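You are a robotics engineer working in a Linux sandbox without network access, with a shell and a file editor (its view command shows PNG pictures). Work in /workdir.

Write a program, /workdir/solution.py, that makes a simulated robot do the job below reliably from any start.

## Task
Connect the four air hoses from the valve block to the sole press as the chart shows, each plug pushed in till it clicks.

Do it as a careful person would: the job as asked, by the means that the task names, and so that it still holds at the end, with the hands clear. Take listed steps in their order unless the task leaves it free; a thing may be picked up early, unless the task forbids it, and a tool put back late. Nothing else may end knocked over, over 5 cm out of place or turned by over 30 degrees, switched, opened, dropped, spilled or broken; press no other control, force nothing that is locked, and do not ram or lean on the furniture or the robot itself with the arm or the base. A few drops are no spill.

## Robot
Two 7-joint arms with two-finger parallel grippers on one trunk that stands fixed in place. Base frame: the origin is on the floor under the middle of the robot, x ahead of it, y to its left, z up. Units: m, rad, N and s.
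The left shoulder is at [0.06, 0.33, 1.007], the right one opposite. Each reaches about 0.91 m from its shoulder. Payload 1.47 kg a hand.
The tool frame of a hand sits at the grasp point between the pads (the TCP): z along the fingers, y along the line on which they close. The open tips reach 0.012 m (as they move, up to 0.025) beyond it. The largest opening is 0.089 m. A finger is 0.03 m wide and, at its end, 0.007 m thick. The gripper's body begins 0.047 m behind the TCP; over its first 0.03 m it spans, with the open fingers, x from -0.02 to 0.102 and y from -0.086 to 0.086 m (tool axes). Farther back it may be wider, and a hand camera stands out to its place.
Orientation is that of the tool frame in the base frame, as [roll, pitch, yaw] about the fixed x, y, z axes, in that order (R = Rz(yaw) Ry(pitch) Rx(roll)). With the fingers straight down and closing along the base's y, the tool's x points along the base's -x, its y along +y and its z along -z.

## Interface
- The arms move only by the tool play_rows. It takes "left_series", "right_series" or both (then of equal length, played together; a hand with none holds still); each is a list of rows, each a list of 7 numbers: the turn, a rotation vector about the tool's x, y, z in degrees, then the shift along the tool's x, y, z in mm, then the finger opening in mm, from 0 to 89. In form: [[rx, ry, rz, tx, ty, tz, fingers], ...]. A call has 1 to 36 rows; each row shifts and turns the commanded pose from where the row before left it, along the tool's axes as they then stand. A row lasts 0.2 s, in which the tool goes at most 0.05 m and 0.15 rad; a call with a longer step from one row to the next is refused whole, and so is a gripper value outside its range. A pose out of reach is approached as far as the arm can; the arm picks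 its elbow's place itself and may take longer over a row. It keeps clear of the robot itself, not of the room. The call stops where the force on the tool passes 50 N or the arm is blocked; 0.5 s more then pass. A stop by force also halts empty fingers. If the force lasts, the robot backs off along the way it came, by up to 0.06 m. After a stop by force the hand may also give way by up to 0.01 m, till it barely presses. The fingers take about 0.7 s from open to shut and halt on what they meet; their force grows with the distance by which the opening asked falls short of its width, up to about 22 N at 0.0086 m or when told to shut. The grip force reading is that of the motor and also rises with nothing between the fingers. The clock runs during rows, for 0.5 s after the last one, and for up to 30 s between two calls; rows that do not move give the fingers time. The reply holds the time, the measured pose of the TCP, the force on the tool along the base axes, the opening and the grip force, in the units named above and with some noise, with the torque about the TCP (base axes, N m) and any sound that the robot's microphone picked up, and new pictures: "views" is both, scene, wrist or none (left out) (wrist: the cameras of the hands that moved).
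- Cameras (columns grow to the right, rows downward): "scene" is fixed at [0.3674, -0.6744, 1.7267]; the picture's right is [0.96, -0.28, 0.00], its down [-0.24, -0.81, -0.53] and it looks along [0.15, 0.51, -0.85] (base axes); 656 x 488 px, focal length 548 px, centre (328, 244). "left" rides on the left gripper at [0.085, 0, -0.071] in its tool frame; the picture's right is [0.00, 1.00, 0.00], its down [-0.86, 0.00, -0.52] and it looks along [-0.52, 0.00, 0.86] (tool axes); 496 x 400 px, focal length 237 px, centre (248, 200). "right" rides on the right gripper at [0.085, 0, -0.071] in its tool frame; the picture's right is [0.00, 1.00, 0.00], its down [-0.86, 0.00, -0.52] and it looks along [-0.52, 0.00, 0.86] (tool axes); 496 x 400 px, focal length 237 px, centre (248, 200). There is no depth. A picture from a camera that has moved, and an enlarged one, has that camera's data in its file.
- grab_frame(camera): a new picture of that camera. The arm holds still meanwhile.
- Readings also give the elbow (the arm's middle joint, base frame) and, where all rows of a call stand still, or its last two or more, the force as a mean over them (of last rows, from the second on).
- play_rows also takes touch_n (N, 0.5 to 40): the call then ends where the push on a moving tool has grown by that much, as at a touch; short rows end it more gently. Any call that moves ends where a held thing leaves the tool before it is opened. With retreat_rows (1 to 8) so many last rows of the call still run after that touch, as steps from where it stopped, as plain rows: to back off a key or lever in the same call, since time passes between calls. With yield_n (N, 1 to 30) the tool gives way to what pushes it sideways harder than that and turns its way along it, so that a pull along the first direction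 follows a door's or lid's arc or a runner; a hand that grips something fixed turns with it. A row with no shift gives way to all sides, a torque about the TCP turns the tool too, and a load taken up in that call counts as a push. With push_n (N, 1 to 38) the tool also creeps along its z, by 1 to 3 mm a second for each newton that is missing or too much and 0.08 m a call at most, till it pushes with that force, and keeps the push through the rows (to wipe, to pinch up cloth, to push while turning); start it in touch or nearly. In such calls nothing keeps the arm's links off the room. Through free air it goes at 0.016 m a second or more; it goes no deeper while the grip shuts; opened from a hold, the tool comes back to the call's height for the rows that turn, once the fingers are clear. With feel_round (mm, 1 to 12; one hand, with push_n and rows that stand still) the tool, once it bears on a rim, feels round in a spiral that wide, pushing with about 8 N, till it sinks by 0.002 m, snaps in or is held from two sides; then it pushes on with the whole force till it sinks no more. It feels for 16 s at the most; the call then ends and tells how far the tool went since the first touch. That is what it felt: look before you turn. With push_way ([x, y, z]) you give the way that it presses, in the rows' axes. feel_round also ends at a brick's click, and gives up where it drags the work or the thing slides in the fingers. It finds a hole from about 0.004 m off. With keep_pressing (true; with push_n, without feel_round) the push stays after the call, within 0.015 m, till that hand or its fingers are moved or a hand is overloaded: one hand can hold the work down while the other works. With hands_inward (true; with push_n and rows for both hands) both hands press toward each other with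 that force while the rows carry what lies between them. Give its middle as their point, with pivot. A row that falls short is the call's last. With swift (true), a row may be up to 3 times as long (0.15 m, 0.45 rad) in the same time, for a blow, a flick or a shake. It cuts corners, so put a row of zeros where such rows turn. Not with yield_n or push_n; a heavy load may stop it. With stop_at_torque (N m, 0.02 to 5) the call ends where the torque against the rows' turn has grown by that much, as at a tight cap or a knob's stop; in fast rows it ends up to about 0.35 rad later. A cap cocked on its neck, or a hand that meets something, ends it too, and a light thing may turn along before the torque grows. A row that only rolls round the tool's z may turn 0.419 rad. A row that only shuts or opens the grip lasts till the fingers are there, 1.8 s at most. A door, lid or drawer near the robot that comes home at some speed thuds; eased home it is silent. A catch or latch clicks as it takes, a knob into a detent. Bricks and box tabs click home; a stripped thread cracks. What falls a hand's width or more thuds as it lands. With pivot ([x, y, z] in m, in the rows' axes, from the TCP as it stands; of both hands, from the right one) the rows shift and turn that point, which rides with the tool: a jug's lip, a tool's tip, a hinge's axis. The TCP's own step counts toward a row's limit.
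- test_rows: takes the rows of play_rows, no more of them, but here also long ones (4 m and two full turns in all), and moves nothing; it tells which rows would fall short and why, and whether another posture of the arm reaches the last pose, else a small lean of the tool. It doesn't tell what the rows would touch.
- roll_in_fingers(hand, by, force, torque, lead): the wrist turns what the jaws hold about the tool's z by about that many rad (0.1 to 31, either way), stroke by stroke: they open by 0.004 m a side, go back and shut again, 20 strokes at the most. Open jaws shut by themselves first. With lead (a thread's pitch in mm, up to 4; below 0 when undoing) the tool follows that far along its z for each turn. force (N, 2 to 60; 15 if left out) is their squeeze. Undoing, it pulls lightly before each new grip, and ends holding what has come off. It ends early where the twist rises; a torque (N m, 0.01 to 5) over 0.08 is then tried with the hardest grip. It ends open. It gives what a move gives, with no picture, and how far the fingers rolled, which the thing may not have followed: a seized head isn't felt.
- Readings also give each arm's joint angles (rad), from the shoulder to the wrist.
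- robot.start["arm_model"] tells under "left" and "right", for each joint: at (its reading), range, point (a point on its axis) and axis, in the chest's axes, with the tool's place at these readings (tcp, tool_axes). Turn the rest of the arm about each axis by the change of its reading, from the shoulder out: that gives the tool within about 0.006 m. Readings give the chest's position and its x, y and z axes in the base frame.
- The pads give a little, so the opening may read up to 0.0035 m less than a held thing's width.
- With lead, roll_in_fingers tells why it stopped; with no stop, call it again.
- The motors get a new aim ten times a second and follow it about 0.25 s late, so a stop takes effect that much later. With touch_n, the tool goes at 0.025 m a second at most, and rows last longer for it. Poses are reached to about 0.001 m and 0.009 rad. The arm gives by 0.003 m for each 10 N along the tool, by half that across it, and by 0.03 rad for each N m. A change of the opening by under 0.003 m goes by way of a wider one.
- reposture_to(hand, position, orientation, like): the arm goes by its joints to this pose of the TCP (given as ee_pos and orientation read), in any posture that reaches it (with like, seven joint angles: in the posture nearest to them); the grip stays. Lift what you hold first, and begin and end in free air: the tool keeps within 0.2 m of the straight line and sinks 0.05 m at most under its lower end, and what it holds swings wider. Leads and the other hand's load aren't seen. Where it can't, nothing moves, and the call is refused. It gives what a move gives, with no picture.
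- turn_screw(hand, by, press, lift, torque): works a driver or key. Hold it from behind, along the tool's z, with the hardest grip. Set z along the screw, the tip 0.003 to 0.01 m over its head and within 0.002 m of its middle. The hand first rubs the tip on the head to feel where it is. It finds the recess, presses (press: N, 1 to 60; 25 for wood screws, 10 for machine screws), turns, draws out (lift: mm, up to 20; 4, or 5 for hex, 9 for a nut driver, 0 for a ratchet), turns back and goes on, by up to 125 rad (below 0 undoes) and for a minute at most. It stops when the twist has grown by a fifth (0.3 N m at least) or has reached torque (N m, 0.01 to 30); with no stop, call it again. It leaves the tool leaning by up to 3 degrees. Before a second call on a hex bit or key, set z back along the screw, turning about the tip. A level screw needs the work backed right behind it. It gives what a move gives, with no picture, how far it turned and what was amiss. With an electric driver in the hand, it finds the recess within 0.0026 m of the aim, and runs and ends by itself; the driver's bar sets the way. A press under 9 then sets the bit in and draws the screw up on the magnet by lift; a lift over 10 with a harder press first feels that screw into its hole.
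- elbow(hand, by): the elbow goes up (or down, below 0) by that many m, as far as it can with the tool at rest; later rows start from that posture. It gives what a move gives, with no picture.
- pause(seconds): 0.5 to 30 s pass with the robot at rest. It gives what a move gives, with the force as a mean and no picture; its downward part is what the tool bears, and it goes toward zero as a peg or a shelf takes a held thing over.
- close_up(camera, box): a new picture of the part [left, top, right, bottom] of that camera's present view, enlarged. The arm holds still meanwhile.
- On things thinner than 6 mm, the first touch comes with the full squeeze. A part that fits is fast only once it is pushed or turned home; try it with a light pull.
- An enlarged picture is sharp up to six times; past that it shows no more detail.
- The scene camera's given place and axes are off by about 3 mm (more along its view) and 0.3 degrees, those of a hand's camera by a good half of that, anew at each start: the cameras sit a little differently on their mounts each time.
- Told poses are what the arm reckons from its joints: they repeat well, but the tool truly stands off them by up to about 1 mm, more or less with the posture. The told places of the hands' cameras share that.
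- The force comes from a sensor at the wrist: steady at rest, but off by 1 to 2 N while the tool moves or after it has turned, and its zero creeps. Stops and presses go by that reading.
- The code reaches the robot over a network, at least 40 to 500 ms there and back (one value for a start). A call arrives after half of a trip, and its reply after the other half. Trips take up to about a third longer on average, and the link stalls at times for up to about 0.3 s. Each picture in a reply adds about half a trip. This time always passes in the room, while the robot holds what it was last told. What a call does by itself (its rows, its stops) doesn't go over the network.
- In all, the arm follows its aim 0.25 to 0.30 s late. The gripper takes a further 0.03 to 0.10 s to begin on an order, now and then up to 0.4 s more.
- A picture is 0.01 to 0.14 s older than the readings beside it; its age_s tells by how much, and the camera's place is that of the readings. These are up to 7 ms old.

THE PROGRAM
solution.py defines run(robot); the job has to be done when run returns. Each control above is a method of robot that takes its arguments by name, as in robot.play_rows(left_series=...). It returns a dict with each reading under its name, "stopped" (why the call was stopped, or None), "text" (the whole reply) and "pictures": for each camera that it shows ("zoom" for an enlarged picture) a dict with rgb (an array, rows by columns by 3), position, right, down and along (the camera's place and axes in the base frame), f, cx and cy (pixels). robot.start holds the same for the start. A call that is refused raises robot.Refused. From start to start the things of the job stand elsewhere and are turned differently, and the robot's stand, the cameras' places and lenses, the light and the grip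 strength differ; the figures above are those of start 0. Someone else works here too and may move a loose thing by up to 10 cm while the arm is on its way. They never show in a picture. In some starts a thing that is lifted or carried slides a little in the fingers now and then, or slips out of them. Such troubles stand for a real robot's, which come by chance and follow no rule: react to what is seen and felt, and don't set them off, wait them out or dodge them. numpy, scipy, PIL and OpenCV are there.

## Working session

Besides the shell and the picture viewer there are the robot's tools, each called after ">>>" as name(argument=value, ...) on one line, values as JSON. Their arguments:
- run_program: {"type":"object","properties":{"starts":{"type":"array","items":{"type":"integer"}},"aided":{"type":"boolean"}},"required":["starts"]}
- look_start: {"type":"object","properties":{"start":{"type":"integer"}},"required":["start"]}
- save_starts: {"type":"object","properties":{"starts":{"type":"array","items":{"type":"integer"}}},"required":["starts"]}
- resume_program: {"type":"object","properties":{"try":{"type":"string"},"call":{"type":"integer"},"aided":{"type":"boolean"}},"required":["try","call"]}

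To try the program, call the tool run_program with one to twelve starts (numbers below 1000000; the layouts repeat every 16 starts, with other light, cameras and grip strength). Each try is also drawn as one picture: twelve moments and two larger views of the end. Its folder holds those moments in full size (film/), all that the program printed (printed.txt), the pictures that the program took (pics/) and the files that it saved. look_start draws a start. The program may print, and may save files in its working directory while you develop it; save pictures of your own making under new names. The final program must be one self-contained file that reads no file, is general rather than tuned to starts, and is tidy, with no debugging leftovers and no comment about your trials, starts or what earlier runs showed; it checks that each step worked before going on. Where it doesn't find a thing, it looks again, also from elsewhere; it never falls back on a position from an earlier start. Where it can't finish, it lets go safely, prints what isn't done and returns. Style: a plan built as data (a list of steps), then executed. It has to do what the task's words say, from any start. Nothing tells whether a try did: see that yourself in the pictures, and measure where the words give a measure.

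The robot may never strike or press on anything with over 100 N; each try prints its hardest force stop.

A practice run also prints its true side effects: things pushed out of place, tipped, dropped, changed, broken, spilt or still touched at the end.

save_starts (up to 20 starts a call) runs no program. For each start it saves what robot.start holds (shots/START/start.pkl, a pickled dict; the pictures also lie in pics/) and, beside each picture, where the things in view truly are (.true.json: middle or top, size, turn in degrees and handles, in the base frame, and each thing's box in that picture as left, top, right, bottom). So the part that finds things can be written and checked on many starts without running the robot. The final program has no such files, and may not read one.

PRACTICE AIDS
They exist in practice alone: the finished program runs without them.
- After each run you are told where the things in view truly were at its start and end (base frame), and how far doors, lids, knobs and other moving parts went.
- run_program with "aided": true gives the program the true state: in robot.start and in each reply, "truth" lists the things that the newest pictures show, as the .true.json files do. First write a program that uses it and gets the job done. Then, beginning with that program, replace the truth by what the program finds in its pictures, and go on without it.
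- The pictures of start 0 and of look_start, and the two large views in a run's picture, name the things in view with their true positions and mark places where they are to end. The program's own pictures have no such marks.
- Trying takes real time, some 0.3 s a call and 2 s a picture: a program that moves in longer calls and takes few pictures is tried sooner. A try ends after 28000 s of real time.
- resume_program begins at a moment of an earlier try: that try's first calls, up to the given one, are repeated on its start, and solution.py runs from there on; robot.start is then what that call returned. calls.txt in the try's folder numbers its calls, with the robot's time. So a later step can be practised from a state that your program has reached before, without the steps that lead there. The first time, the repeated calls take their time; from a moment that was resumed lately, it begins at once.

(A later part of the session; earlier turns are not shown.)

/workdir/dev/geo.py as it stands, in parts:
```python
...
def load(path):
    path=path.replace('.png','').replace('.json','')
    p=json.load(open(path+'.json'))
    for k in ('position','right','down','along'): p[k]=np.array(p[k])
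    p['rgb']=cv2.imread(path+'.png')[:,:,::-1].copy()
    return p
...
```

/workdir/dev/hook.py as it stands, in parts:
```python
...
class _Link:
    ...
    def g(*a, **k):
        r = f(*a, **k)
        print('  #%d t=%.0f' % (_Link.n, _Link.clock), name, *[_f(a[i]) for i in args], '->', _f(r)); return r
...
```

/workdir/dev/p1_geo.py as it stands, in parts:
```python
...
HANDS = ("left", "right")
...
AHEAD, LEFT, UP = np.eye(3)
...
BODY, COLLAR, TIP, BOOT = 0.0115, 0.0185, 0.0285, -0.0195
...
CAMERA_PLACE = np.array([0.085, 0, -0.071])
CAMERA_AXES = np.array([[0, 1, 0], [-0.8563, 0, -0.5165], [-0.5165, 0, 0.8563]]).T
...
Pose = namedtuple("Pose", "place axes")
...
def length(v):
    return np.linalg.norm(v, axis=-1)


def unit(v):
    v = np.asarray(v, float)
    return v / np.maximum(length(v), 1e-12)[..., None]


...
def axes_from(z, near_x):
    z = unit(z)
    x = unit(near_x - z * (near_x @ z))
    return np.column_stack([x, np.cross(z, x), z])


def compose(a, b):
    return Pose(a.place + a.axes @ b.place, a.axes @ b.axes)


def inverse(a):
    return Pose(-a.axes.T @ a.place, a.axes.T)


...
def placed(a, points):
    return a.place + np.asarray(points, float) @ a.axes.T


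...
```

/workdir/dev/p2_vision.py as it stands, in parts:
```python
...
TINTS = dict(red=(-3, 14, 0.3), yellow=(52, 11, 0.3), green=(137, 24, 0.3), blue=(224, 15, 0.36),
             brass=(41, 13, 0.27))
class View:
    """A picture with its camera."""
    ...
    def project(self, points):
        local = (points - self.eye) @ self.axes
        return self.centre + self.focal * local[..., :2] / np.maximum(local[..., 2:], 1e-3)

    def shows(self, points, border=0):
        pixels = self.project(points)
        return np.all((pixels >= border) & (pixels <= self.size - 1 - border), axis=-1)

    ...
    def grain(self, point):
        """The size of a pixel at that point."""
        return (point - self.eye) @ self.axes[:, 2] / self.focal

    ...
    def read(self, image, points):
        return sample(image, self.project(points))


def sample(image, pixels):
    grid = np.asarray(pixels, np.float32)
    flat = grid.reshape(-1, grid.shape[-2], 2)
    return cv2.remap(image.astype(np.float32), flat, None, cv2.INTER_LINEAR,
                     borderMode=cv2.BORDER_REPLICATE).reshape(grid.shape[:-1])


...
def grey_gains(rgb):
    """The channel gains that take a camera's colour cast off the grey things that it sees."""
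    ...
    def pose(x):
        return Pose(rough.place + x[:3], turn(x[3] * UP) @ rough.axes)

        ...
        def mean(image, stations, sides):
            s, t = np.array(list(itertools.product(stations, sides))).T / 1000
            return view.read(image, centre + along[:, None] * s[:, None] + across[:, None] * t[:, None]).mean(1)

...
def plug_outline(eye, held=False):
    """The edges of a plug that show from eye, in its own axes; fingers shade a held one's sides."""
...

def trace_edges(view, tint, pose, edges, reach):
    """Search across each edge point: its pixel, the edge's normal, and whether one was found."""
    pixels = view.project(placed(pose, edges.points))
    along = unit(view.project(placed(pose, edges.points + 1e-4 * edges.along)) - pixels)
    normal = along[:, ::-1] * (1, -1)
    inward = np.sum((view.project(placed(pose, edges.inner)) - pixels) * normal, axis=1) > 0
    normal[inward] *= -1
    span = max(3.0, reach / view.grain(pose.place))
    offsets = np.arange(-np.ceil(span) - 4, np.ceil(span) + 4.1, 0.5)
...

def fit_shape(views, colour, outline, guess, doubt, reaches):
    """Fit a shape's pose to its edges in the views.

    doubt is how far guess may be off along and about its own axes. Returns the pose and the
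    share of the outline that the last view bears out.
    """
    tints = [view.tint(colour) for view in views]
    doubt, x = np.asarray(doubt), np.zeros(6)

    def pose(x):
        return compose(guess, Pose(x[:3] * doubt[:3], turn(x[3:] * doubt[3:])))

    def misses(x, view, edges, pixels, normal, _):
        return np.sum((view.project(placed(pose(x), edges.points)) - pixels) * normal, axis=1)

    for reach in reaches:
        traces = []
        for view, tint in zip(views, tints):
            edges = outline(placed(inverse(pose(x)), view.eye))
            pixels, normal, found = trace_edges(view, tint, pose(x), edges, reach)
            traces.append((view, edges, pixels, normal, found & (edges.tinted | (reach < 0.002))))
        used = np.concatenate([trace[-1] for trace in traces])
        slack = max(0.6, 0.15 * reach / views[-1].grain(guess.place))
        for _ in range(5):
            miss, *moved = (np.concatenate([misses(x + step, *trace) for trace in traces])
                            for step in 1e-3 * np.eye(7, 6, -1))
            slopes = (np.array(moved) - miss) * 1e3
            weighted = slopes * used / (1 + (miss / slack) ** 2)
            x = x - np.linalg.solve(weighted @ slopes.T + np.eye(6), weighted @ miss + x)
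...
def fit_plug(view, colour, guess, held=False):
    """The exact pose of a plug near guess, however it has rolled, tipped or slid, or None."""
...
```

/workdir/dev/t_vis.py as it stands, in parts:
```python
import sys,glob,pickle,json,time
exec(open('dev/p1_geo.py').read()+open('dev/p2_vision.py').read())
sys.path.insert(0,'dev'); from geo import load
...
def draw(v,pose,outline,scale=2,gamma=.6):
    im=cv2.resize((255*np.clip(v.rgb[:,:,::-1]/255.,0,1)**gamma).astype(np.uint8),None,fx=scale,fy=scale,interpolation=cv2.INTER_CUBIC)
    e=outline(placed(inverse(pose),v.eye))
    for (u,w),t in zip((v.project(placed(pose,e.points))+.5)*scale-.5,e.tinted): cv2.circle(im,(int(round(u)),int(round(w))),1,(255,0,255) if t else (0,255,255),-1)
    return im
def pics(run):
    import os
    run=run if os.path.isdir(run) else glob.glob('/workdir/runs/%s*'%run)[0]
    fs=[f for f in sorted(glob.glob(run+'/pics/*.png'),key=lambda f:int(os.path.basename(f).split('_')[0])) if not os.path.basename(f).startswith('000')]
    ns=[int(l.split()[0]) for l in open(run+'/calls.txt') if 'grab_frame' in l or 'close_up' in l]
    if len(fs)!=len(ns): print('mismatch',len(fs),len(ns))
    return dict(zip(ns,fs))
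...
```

View /tmp/m.png

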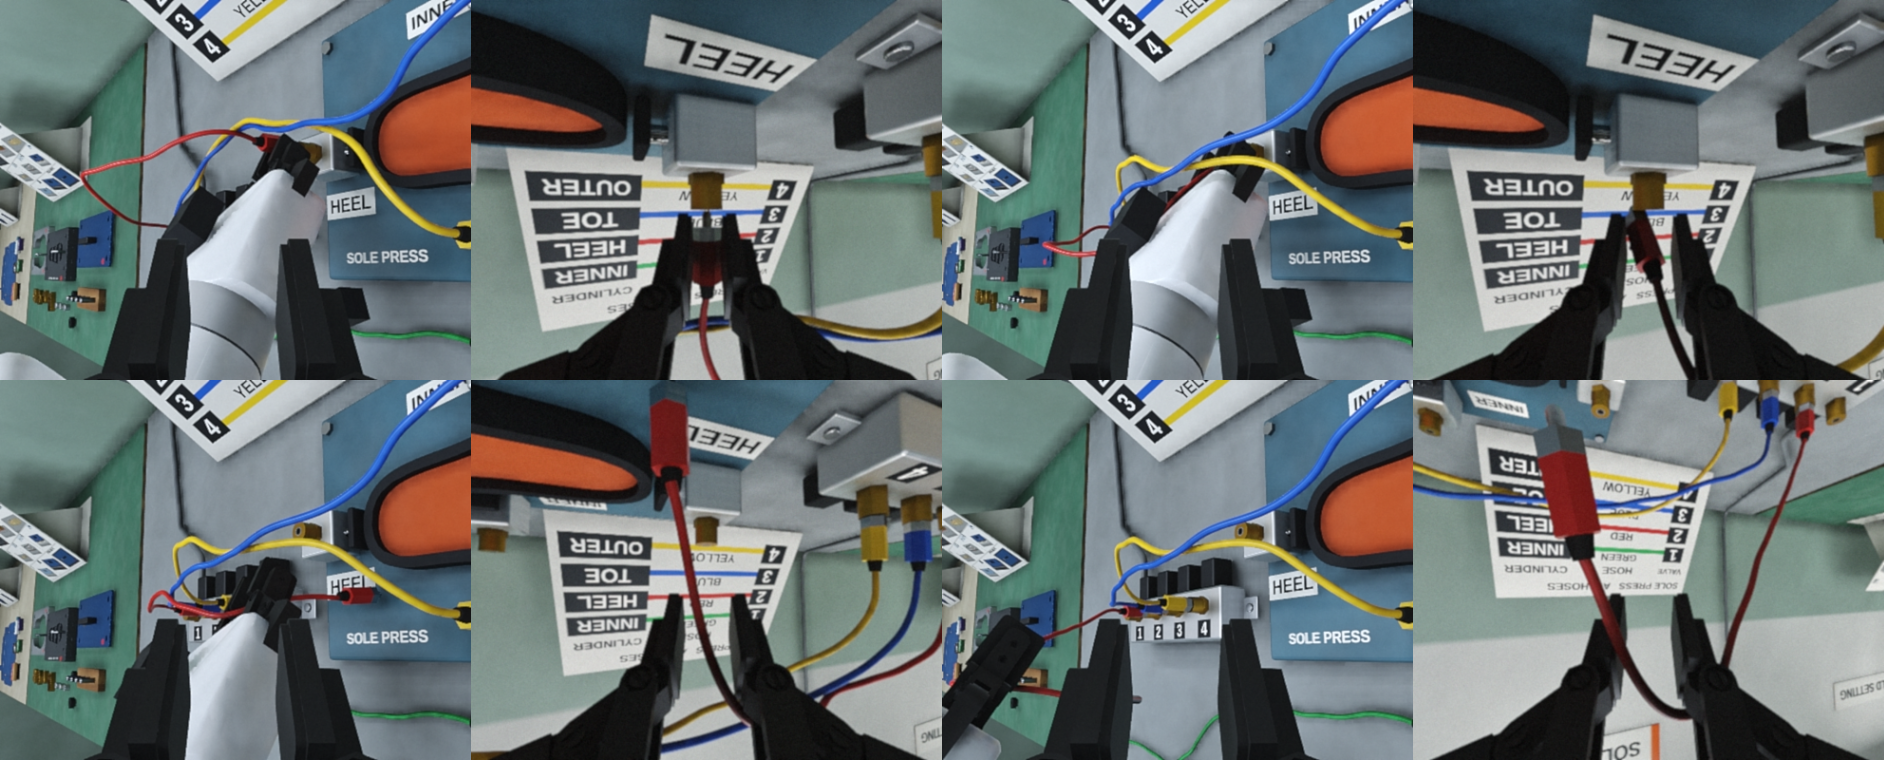

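```bash
cd /workdir; cat > dev/t_fit.py <<'E'
import sys; sys.path.insert(0,'dev')
from t_vis import *
np.set_printoptions(precision=1,suppress=True,linewidth=200)
P=pics('012');log=pickle.load(open('runs/012_start0/log.pkl','rb'))
OFF={'l':np.array([-.0002,-.0005,.0042]),'r':np.array([.001,-.0008,-.0017])}
G={h[0]:grey_gains(load('runs/012_start0/pics/000_'+h)['rgb']) for h in HANDS}
TR=np.array([(.654,.239,.7965),(.654,.189,.7965),(.654,.139,.7965),(.654,.089,.7965),(.8,-.19,.8125),(.62,-.19,.8125),(.71,-.017,.8125),(.714,-.333,.8125)])
S=[];fs=fit_shape
import t_vis
def f2(*a): r=fs(*a);S.append(r[1]);return r
t_vis.fit_shape=f2
ims=[]
for e in log:
    if e[0] not in('plug','socket'): continue
    p=load(P[e[1]]);h='l' if length(p['position']-e[4])<1e-4 else 'r';v=View(p,G[h],OFF[h]);S.clear()
    if e[0]=='socket':
        t=TR[length(TR-e[3][0]).argmin()];k,s=fs([v],'brass',socket_outline,Pose(t+(.001,-.001,.001),np.eye(3)),(.003,)*3+(1e-4,)*3,(.003,.002,.001))
        d=(k.place-t)*1000;r=unit(t-v.eye);print(e[1],h,'socket',d,'depth %.1f'%(d@r),'%.2f'%s)
        if str(e[1]) in sys.argv: ims.append(draw(v,k,socket_outline,1.5))
    else:
        held=e[8].get('held',False);g=Pose(*e[2]);g=Pose(g.place+v.eye-e[4],g.axes);t=time.time();q=fit_plug(v,e[6],g,held)
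        if q is None: print(e[1],'none',max(S));continue
        A=v.axes@CAMERA_AXES.T;A=axes_from(A[:,2],A[:,0]);T=Pose(p['position']-A@CAMERA_PLACE,A);H=compose(inverse(T),q)
        dep=(H.place-(-.015,0,.0248))@axes_from(H.axes[:,2],-UP)[:,0]
        print(e[1],h,e[6],'held depth %.1f lean %.1f'%(dep*1000,np.degrees(np.arctan2(H.axes[0,2],H.axes[2,2]))) if held else 'z %.1f'%(q.place[2]*1000-747),placed(H,TIP*UP)*1000 if held else '','%.2f'%max(S),len(S))
        if str(e[1]) in sys.argv: ims.append(draw(v,q,lambda x:plug_outline(x,held),1.5))
if ims:
    ims+=[ims[0]*0]*(-len(ims)%3);cv2.imwrite('/tmp/m.png',np.vstack([np.hstack(ims[i:i+3]) for i in range(0,len(ims),3)]))
E
python dev/t_fit.py > /tmp/old.txt; cp dev/p2_vision.py /tmp/p2_old.py
python - <<'E'
s=open('dev/p2_vision.py').read()
a=s.index('def trace_edges');b=s.index('def fit_shape')
s=s[:a]+'''def trace_edges(view, colour, pose, edges, reach):
    """Search across each edge point: its pixel, the edge's normal, and how sure it is (0 to 1)."""
    pixels = view.project(placed(pose, edges.points))
    along = unit(view.project(placed(pose, edges.points + 1e-4 * edges.along)) - pixels)
    normal = along[:, ::-1] * (1, -1)
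    inward = np.sum((view.project(placed(pose, edges.inner)) - pixels) * normal, axis=1) > 0
    normal[inward] *= -1
    span = max(3.0, reach / view.grain(pose.place))
    offsets = np.arange(-np.ceil(span) - 4, np.ceil(span) + 4.1, 0.5)
    lines = pixels[:, None] + offsets[:, None] * normal[:, None]
    rgb = np.mean([sample(view.rgb, lines + k * along[:, None]) for k in range(-3, 4)], axis=0)
    rgb = cv2.blur(rgb, (3, 1))
    hue, saturation, bright = np.moveaxis(cv2.cvtColor(rgb, cv2.COLOR_RGB2HSV), 2, 0)
    off = np.abs((hue - TINTS[colour][0] + 180) % 360 - 180)
    tint = saturation * bright / (bright + 25) * np.clip((40 - off) / 20, 0, 1)
    slope = length(rgb[:, 6:-10] - rgb[:, 10:-6])
    contrast = slope / (bright[:, 8:-8] + 25)
    ends = (tint[:, 16:] < 0.6 * tint[:, :-16]) & (tint[:, :-16] > 0.1)
    sure = np.clip(contrast / 0.08 - 0.3, 0, 1) * np.where(edges.tinted[:, None] & ~ends, 0.2, 1)
    sure *= (slope >= np.roll(slope, 1, 1)) & (slope > np.roll(slope, -1, 1))
    sure[:, [0, -1]] = 0
    offsets = offsets[8:-8]
    best = np.argmax(sure * np.sqrt(contrast) * np.exp(-(offsets / span) ** 2), axis=1)
    index = np.arange(len(best))
    low, top, high = (slope[index, best + k] for k in (-1, 0, 1))
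    shift = offsets[best] + 0.25 * np.clip((high - low) / np.maximum(2 * top - low - high, 1e-9), -1, 1)
    return pixels + shift[:, None] * normal, normal, sure[index, best] * view.shows(placed(pose, edges.points), 5)


'''+s[b:]
s=s.replace("    tints = [view.tint(colour) for view in views]\n","").replace("for view, tint in zip(views, tints):","for view in views:").replace("pixels, normal, found = trace_edges(view, tint,","pixels, normal, sure = trace_edges(view, colour,").replace("found & (edges.tinted | (reach < 0.002))","sure * (edges.tinted | (reach < 0.002))")
s=s.replace('''    return cv2.remap(image.astype(np.float32), flat, None, cv2.INTER_LINEAR,
                     borderMode=cv2.BORDER_REPLICATE).reshape(grid.shape[:-1])''','''    return cv2.remap(np.asarray(image, np.float32), flat, None, cv2.INTER_LINEAR,
                     borderMode=cv2.BORDER_REPLICATE).reshape(grid.shape[:-1] + image.shape[2:])''')
open('dev/p2_vision.py','w').write(s)
E
python dev/t_fit.py 35 77 160 304 > /tmp/new.txt; paste <(cut -c1-75 /tmp/old.txt | awk '{printf "%-76s\n",$0}') /tmp/new.txt
```

```text
27 r yellow z -0.2  0.92 1                                                  	27 r yellow z 2.8  0.97 1
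29 r yellow z -0.0  0.86 1                                                  	29 r yellow z 1.1  0.97 1
35 r yellow held depth 4.8 lean 48.7 [ 7.6  1.6 38.4] 0.57 27               	35 r yellow held depth 6.5 lean 42.9 [ 6.8 -0.1 38.7] 0.96 1
39 none 0.4048078401617003                                                  	39 r yellow held depth 6.1 lean 46.3 [ 7.5  0.1 38. ] 0.98 1
39 r socket [ 1.1  2.8 -1.1] depth 3.1 0.74                                 	39 r socket [-1.5 -2.2  1. ] depth -2.8 0.81
41 r yellow held depth 5.6 lean 45.4 [ 6.9  0.1 38.5] 0.59 27               	41 r yellow held depth 6.0 lean 45.8 [ 7.3  0.1 38.1] 0.96 1
41 r socket [-1.5 -2.   0.6] depth -2.6 0.65                                	41 r socket [-2.  -2.9  0.8] depth -3.6 0.54
63 r yellow z 0.0  0.94 1                                                   	63 r yellow z 2.6  0.98 1
65 r yellow z -0.7  0.84 1                                                  	65 r yellow z 1.3  0.97 1
71 r yellow held depth 6.0 lean 54.8 [ 9.7  0.1 34.8] 0.52 27               	71 r yellow held depth 6.9 lean 51.9 [ 9.4  0.  35.2] 0.94 1
75 r yellow held depth 5.7 lean 51.7 [ 8.4 -0.2 36. ] 0.45 27               	75 r yellow held depth 6.3 lean 52.7 [ 9.2 -0.2 35.3] 0.91 1
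75 r socket [ 0.8  0.3 -0.2] depth 0.7 0.91                                 	75 r socket [-1.7  1.2  0.5] depth -2.1 0.87
77 r yellow held depth 4.5 lean 52.2 [ 7.8 -0.1 36.8] 0.57 27               	77 r yellow held depth 6.1 lean 52.2 [ 8.9 -0.1 35.6] 0.89 1
77 r socket [-1.   1.2 -0.3] depth -1.3 0.82                                	77 r socket [-2.1  1.5  0. ] depth -2.5 0.80
107 l blue z 5.4  0.94 1                                                    	107 l blue z 2.7  0.97 1
109 l blue z 2.4  0.89 1                                                    	109 l blue z 2.1  0.97 1
115 l blue held depth 4.3 lean 44.5 [ 7.1 -0.  41.1] 0.87 1                 	115 l blue held depth 4.3 lean 44.7 [ 7.2 -0.  41.1] 0.95 1
119 l blue held depth 2.9 lean 47.1 [ 7.  -0.1 41.3] 0.91 1                 	119 l blue held depth 3.6 lean 45.2 [ 6.8 -0.  41.4] 0.94 1
119 l socket [-1.3  1.2  1.5] depth -2.2 0.90                               	119 l socket [-1.   1.3  1.2] depth -2.0 0.88
121 l blue held depth 3.2 lean 46.5 [ 7.  -0.1 41.3] 0.79 27                	121 l blue held depth 3.6 lean 45.1 [ 6.8 -0.  41.5] 0.95 1
121 l socket [-1.1  1.6  0.6] depth -2.0 0.61                               	121 l socket [-1.8  3.   1. ] depth -3.6 0.68
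146 r blue z 4.7  0.96 1                                                    	146 r blue z 1.1  0.98 1
148 r blue z 1.5  0.97 1                                                    	148 r blue z 0.9  0.99 1
154 r blue held depth 6.8 lean 45.2 [ 7.6 -0.  37.7] 0.92 1                 	154 r blue held depth 6.6 lean 44.8 [ 7.4 -0.1 37.9] 0.96 1
158 r blue held depth 6.3 lean 45.3 [ 7.2 -0.1 37.9] 0.80 27                	158 r blue held depth 6.4 lean 45.2 [ 7.3  0.2 37.9] 0.93 1
158 r socket [ 1.5  0.8 -1. ] depth 1.9 0.67                                	158 r socket [-2.8 -1.5  1.2] depth -3.3 0.92
160 r blue held depth 6.6 lean 45.2 [ 7.4 -0.1 37.7] 0.83 1                 	160 r blue held depth 6.5 lean 45.5 [ 7.4  0.  37.8] 0.95 1
160 r socket [15.2  7.2 -4.8] depth 17.3 0.51                               	160 r socket [-3.4 -2.   0.9] depth -4.1 0.62
184 l red z 5.3  0.96 1                                                     	184 l red z 2.3  0.96 1
186 l red z 2.7  0.94 1                                                     	186 l red z 1.9  0.96 1
192 l red held depth 5.2 lean 45.3 [ 7.5 -0.1 39.7] 0.92 1                  	192 l red held depth 4.8 lean 44.9 [ 7.  -0.1 40.1] 0.94 1
196 l red held depth 2.9 lean 47.7 [ 6.6 -0.2 40.6] 0.85 1                  	196 l red held depth 3.8 lean 45.4 [ 6.5 -0.2 40.6] 0.94 1
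196 l socket [-0.9  1.3  1.6] depth -2.1 0.90                               	196 l socket [0.1 0.5 0.8] depth -0.7 0.86
198 l red held depth 3.3 lean 47.4 [ 6.8 -0.2 40.3] 0.89 1                  	198 l red held depth 4.0 lean 45.5 [ 6.7 -0.2 40.4] 0.96 1
198 l socket [-1.5  2.3  0.8] depth -2.8 0.59                               	198 l socket [-2.2  3.6  1.3] depth -4.4 0.69
219 l red z 9.6  0.97 1                                                     	219 l red z 5.9  0.98 1
221 l red z 5.9  0.95 1                                                     	221 l red z 5.7  0.96 1
227 l red held depth 4.6 lean 53.8 [ 8.4 -0.1 36.3] 0.86 1                  	227 l red held depth 4.3 lean 53.4 [ 8.1 -0.2 36.6] 0.93 1
231 l red held depth 3.4 lean 55.7 [ 8.1 -0.  36.5] 0.69 27                 	231 l red held depth 3.3 lean 54.4 [ 7.7 -0.1 36.9] 0.92 1
231 l socket [ 1.4  0.  -0.6] depth 1.4 0.89                                	231 l socket [-0.6 -0.6 -0.1] depth -0.7 0.95
233 l red held depth 3.6 lean 55.0 [ 8.  -0.  36.6] 0.73 27                 	233 l red held depth 3.6 lean 54.0 [ 7.7 -0.1 36.9] 0.90 1
233 l socket [-1.4 -0.8 -0.3] depth -1.6 0.70                               	233 l socket [-2.1 -1.1 -0. ] depth -2.3 0.80
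252 l green z 5.3  0.93 1                                                   	252 l green z 1.9  0.97 1
254 l green z 2.3  0.94 1                                                   	254 l green z 1.8  0.96 1
260 l green held depth 4.6 lean 45.9 [ 7.5 -0.3 40.2] 0.87 1                	260 l green held depth 4.3 lean 45.9 [ 7.3 -0.3 40.4] 0.93 1
264 l green held depth 1.7 lean 47.4 [ 6.  -0.1 41.7] 0.83 1                	264 l green held depth 3.7 lean 46.4 [ 6.9 -0.1 40.6] 0.94 1
264 l socket [ 0.4 -0.4  0.4] depth 0.3 0.93                                	264 l socket [-1.2  1.   1.2] depth -1.9 0.91
266 l green held depth 2.6 lean 47.0 [ 6.4 -0.1 41.2] 0.83 1                	266 l green held depth 3.7 lean 45.7 [ 6.7 -0.2 40.8] 0.95 1
266 l socket [-0.3  0.2  0.6] depth -0.5 0.64                               	266 l socket [-1.7  1.4  1. ] depth -2.3 0.66
289 r green z 2.3  0.94 1                                                   	289 r green z 0.2  0.98 1
291 r green z 1.3  0.92 1                                                   	291 r green z 0.9  0.98 1
298 r green held depth 6.5 lean 45.4 [ 6.9  0.2 37.2] 0.90 1                	298 r green held depth 6.4 lean 44.6 [ 6.5  0.2 37.5] 0.96 1
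302 none 0.41492675441702537                                                	302 r green held depth 5.2 lean 52.4 [ 8.8 -5.  36.3] 0.47 27
302 r socket [ 0.1 -0.   0. ] depth 0.1 0.94                                	302 r socket [-1.8 -0.8  0.7] depth -2.0 0.92
304 r green held depth 5.8 lean 46.6 [ 6.7  0.1 37.3] 0.70 27               	304 r green held depth 6.2 lean 45.1 [ 6.5  0.1 37.5] 0.76 27
304 r socket [-2.4 -0.9  0.5] depth -2.6 0.59                               	304 r socket [-3.8 -1.4  1. ] depth -4.2 0.61
```

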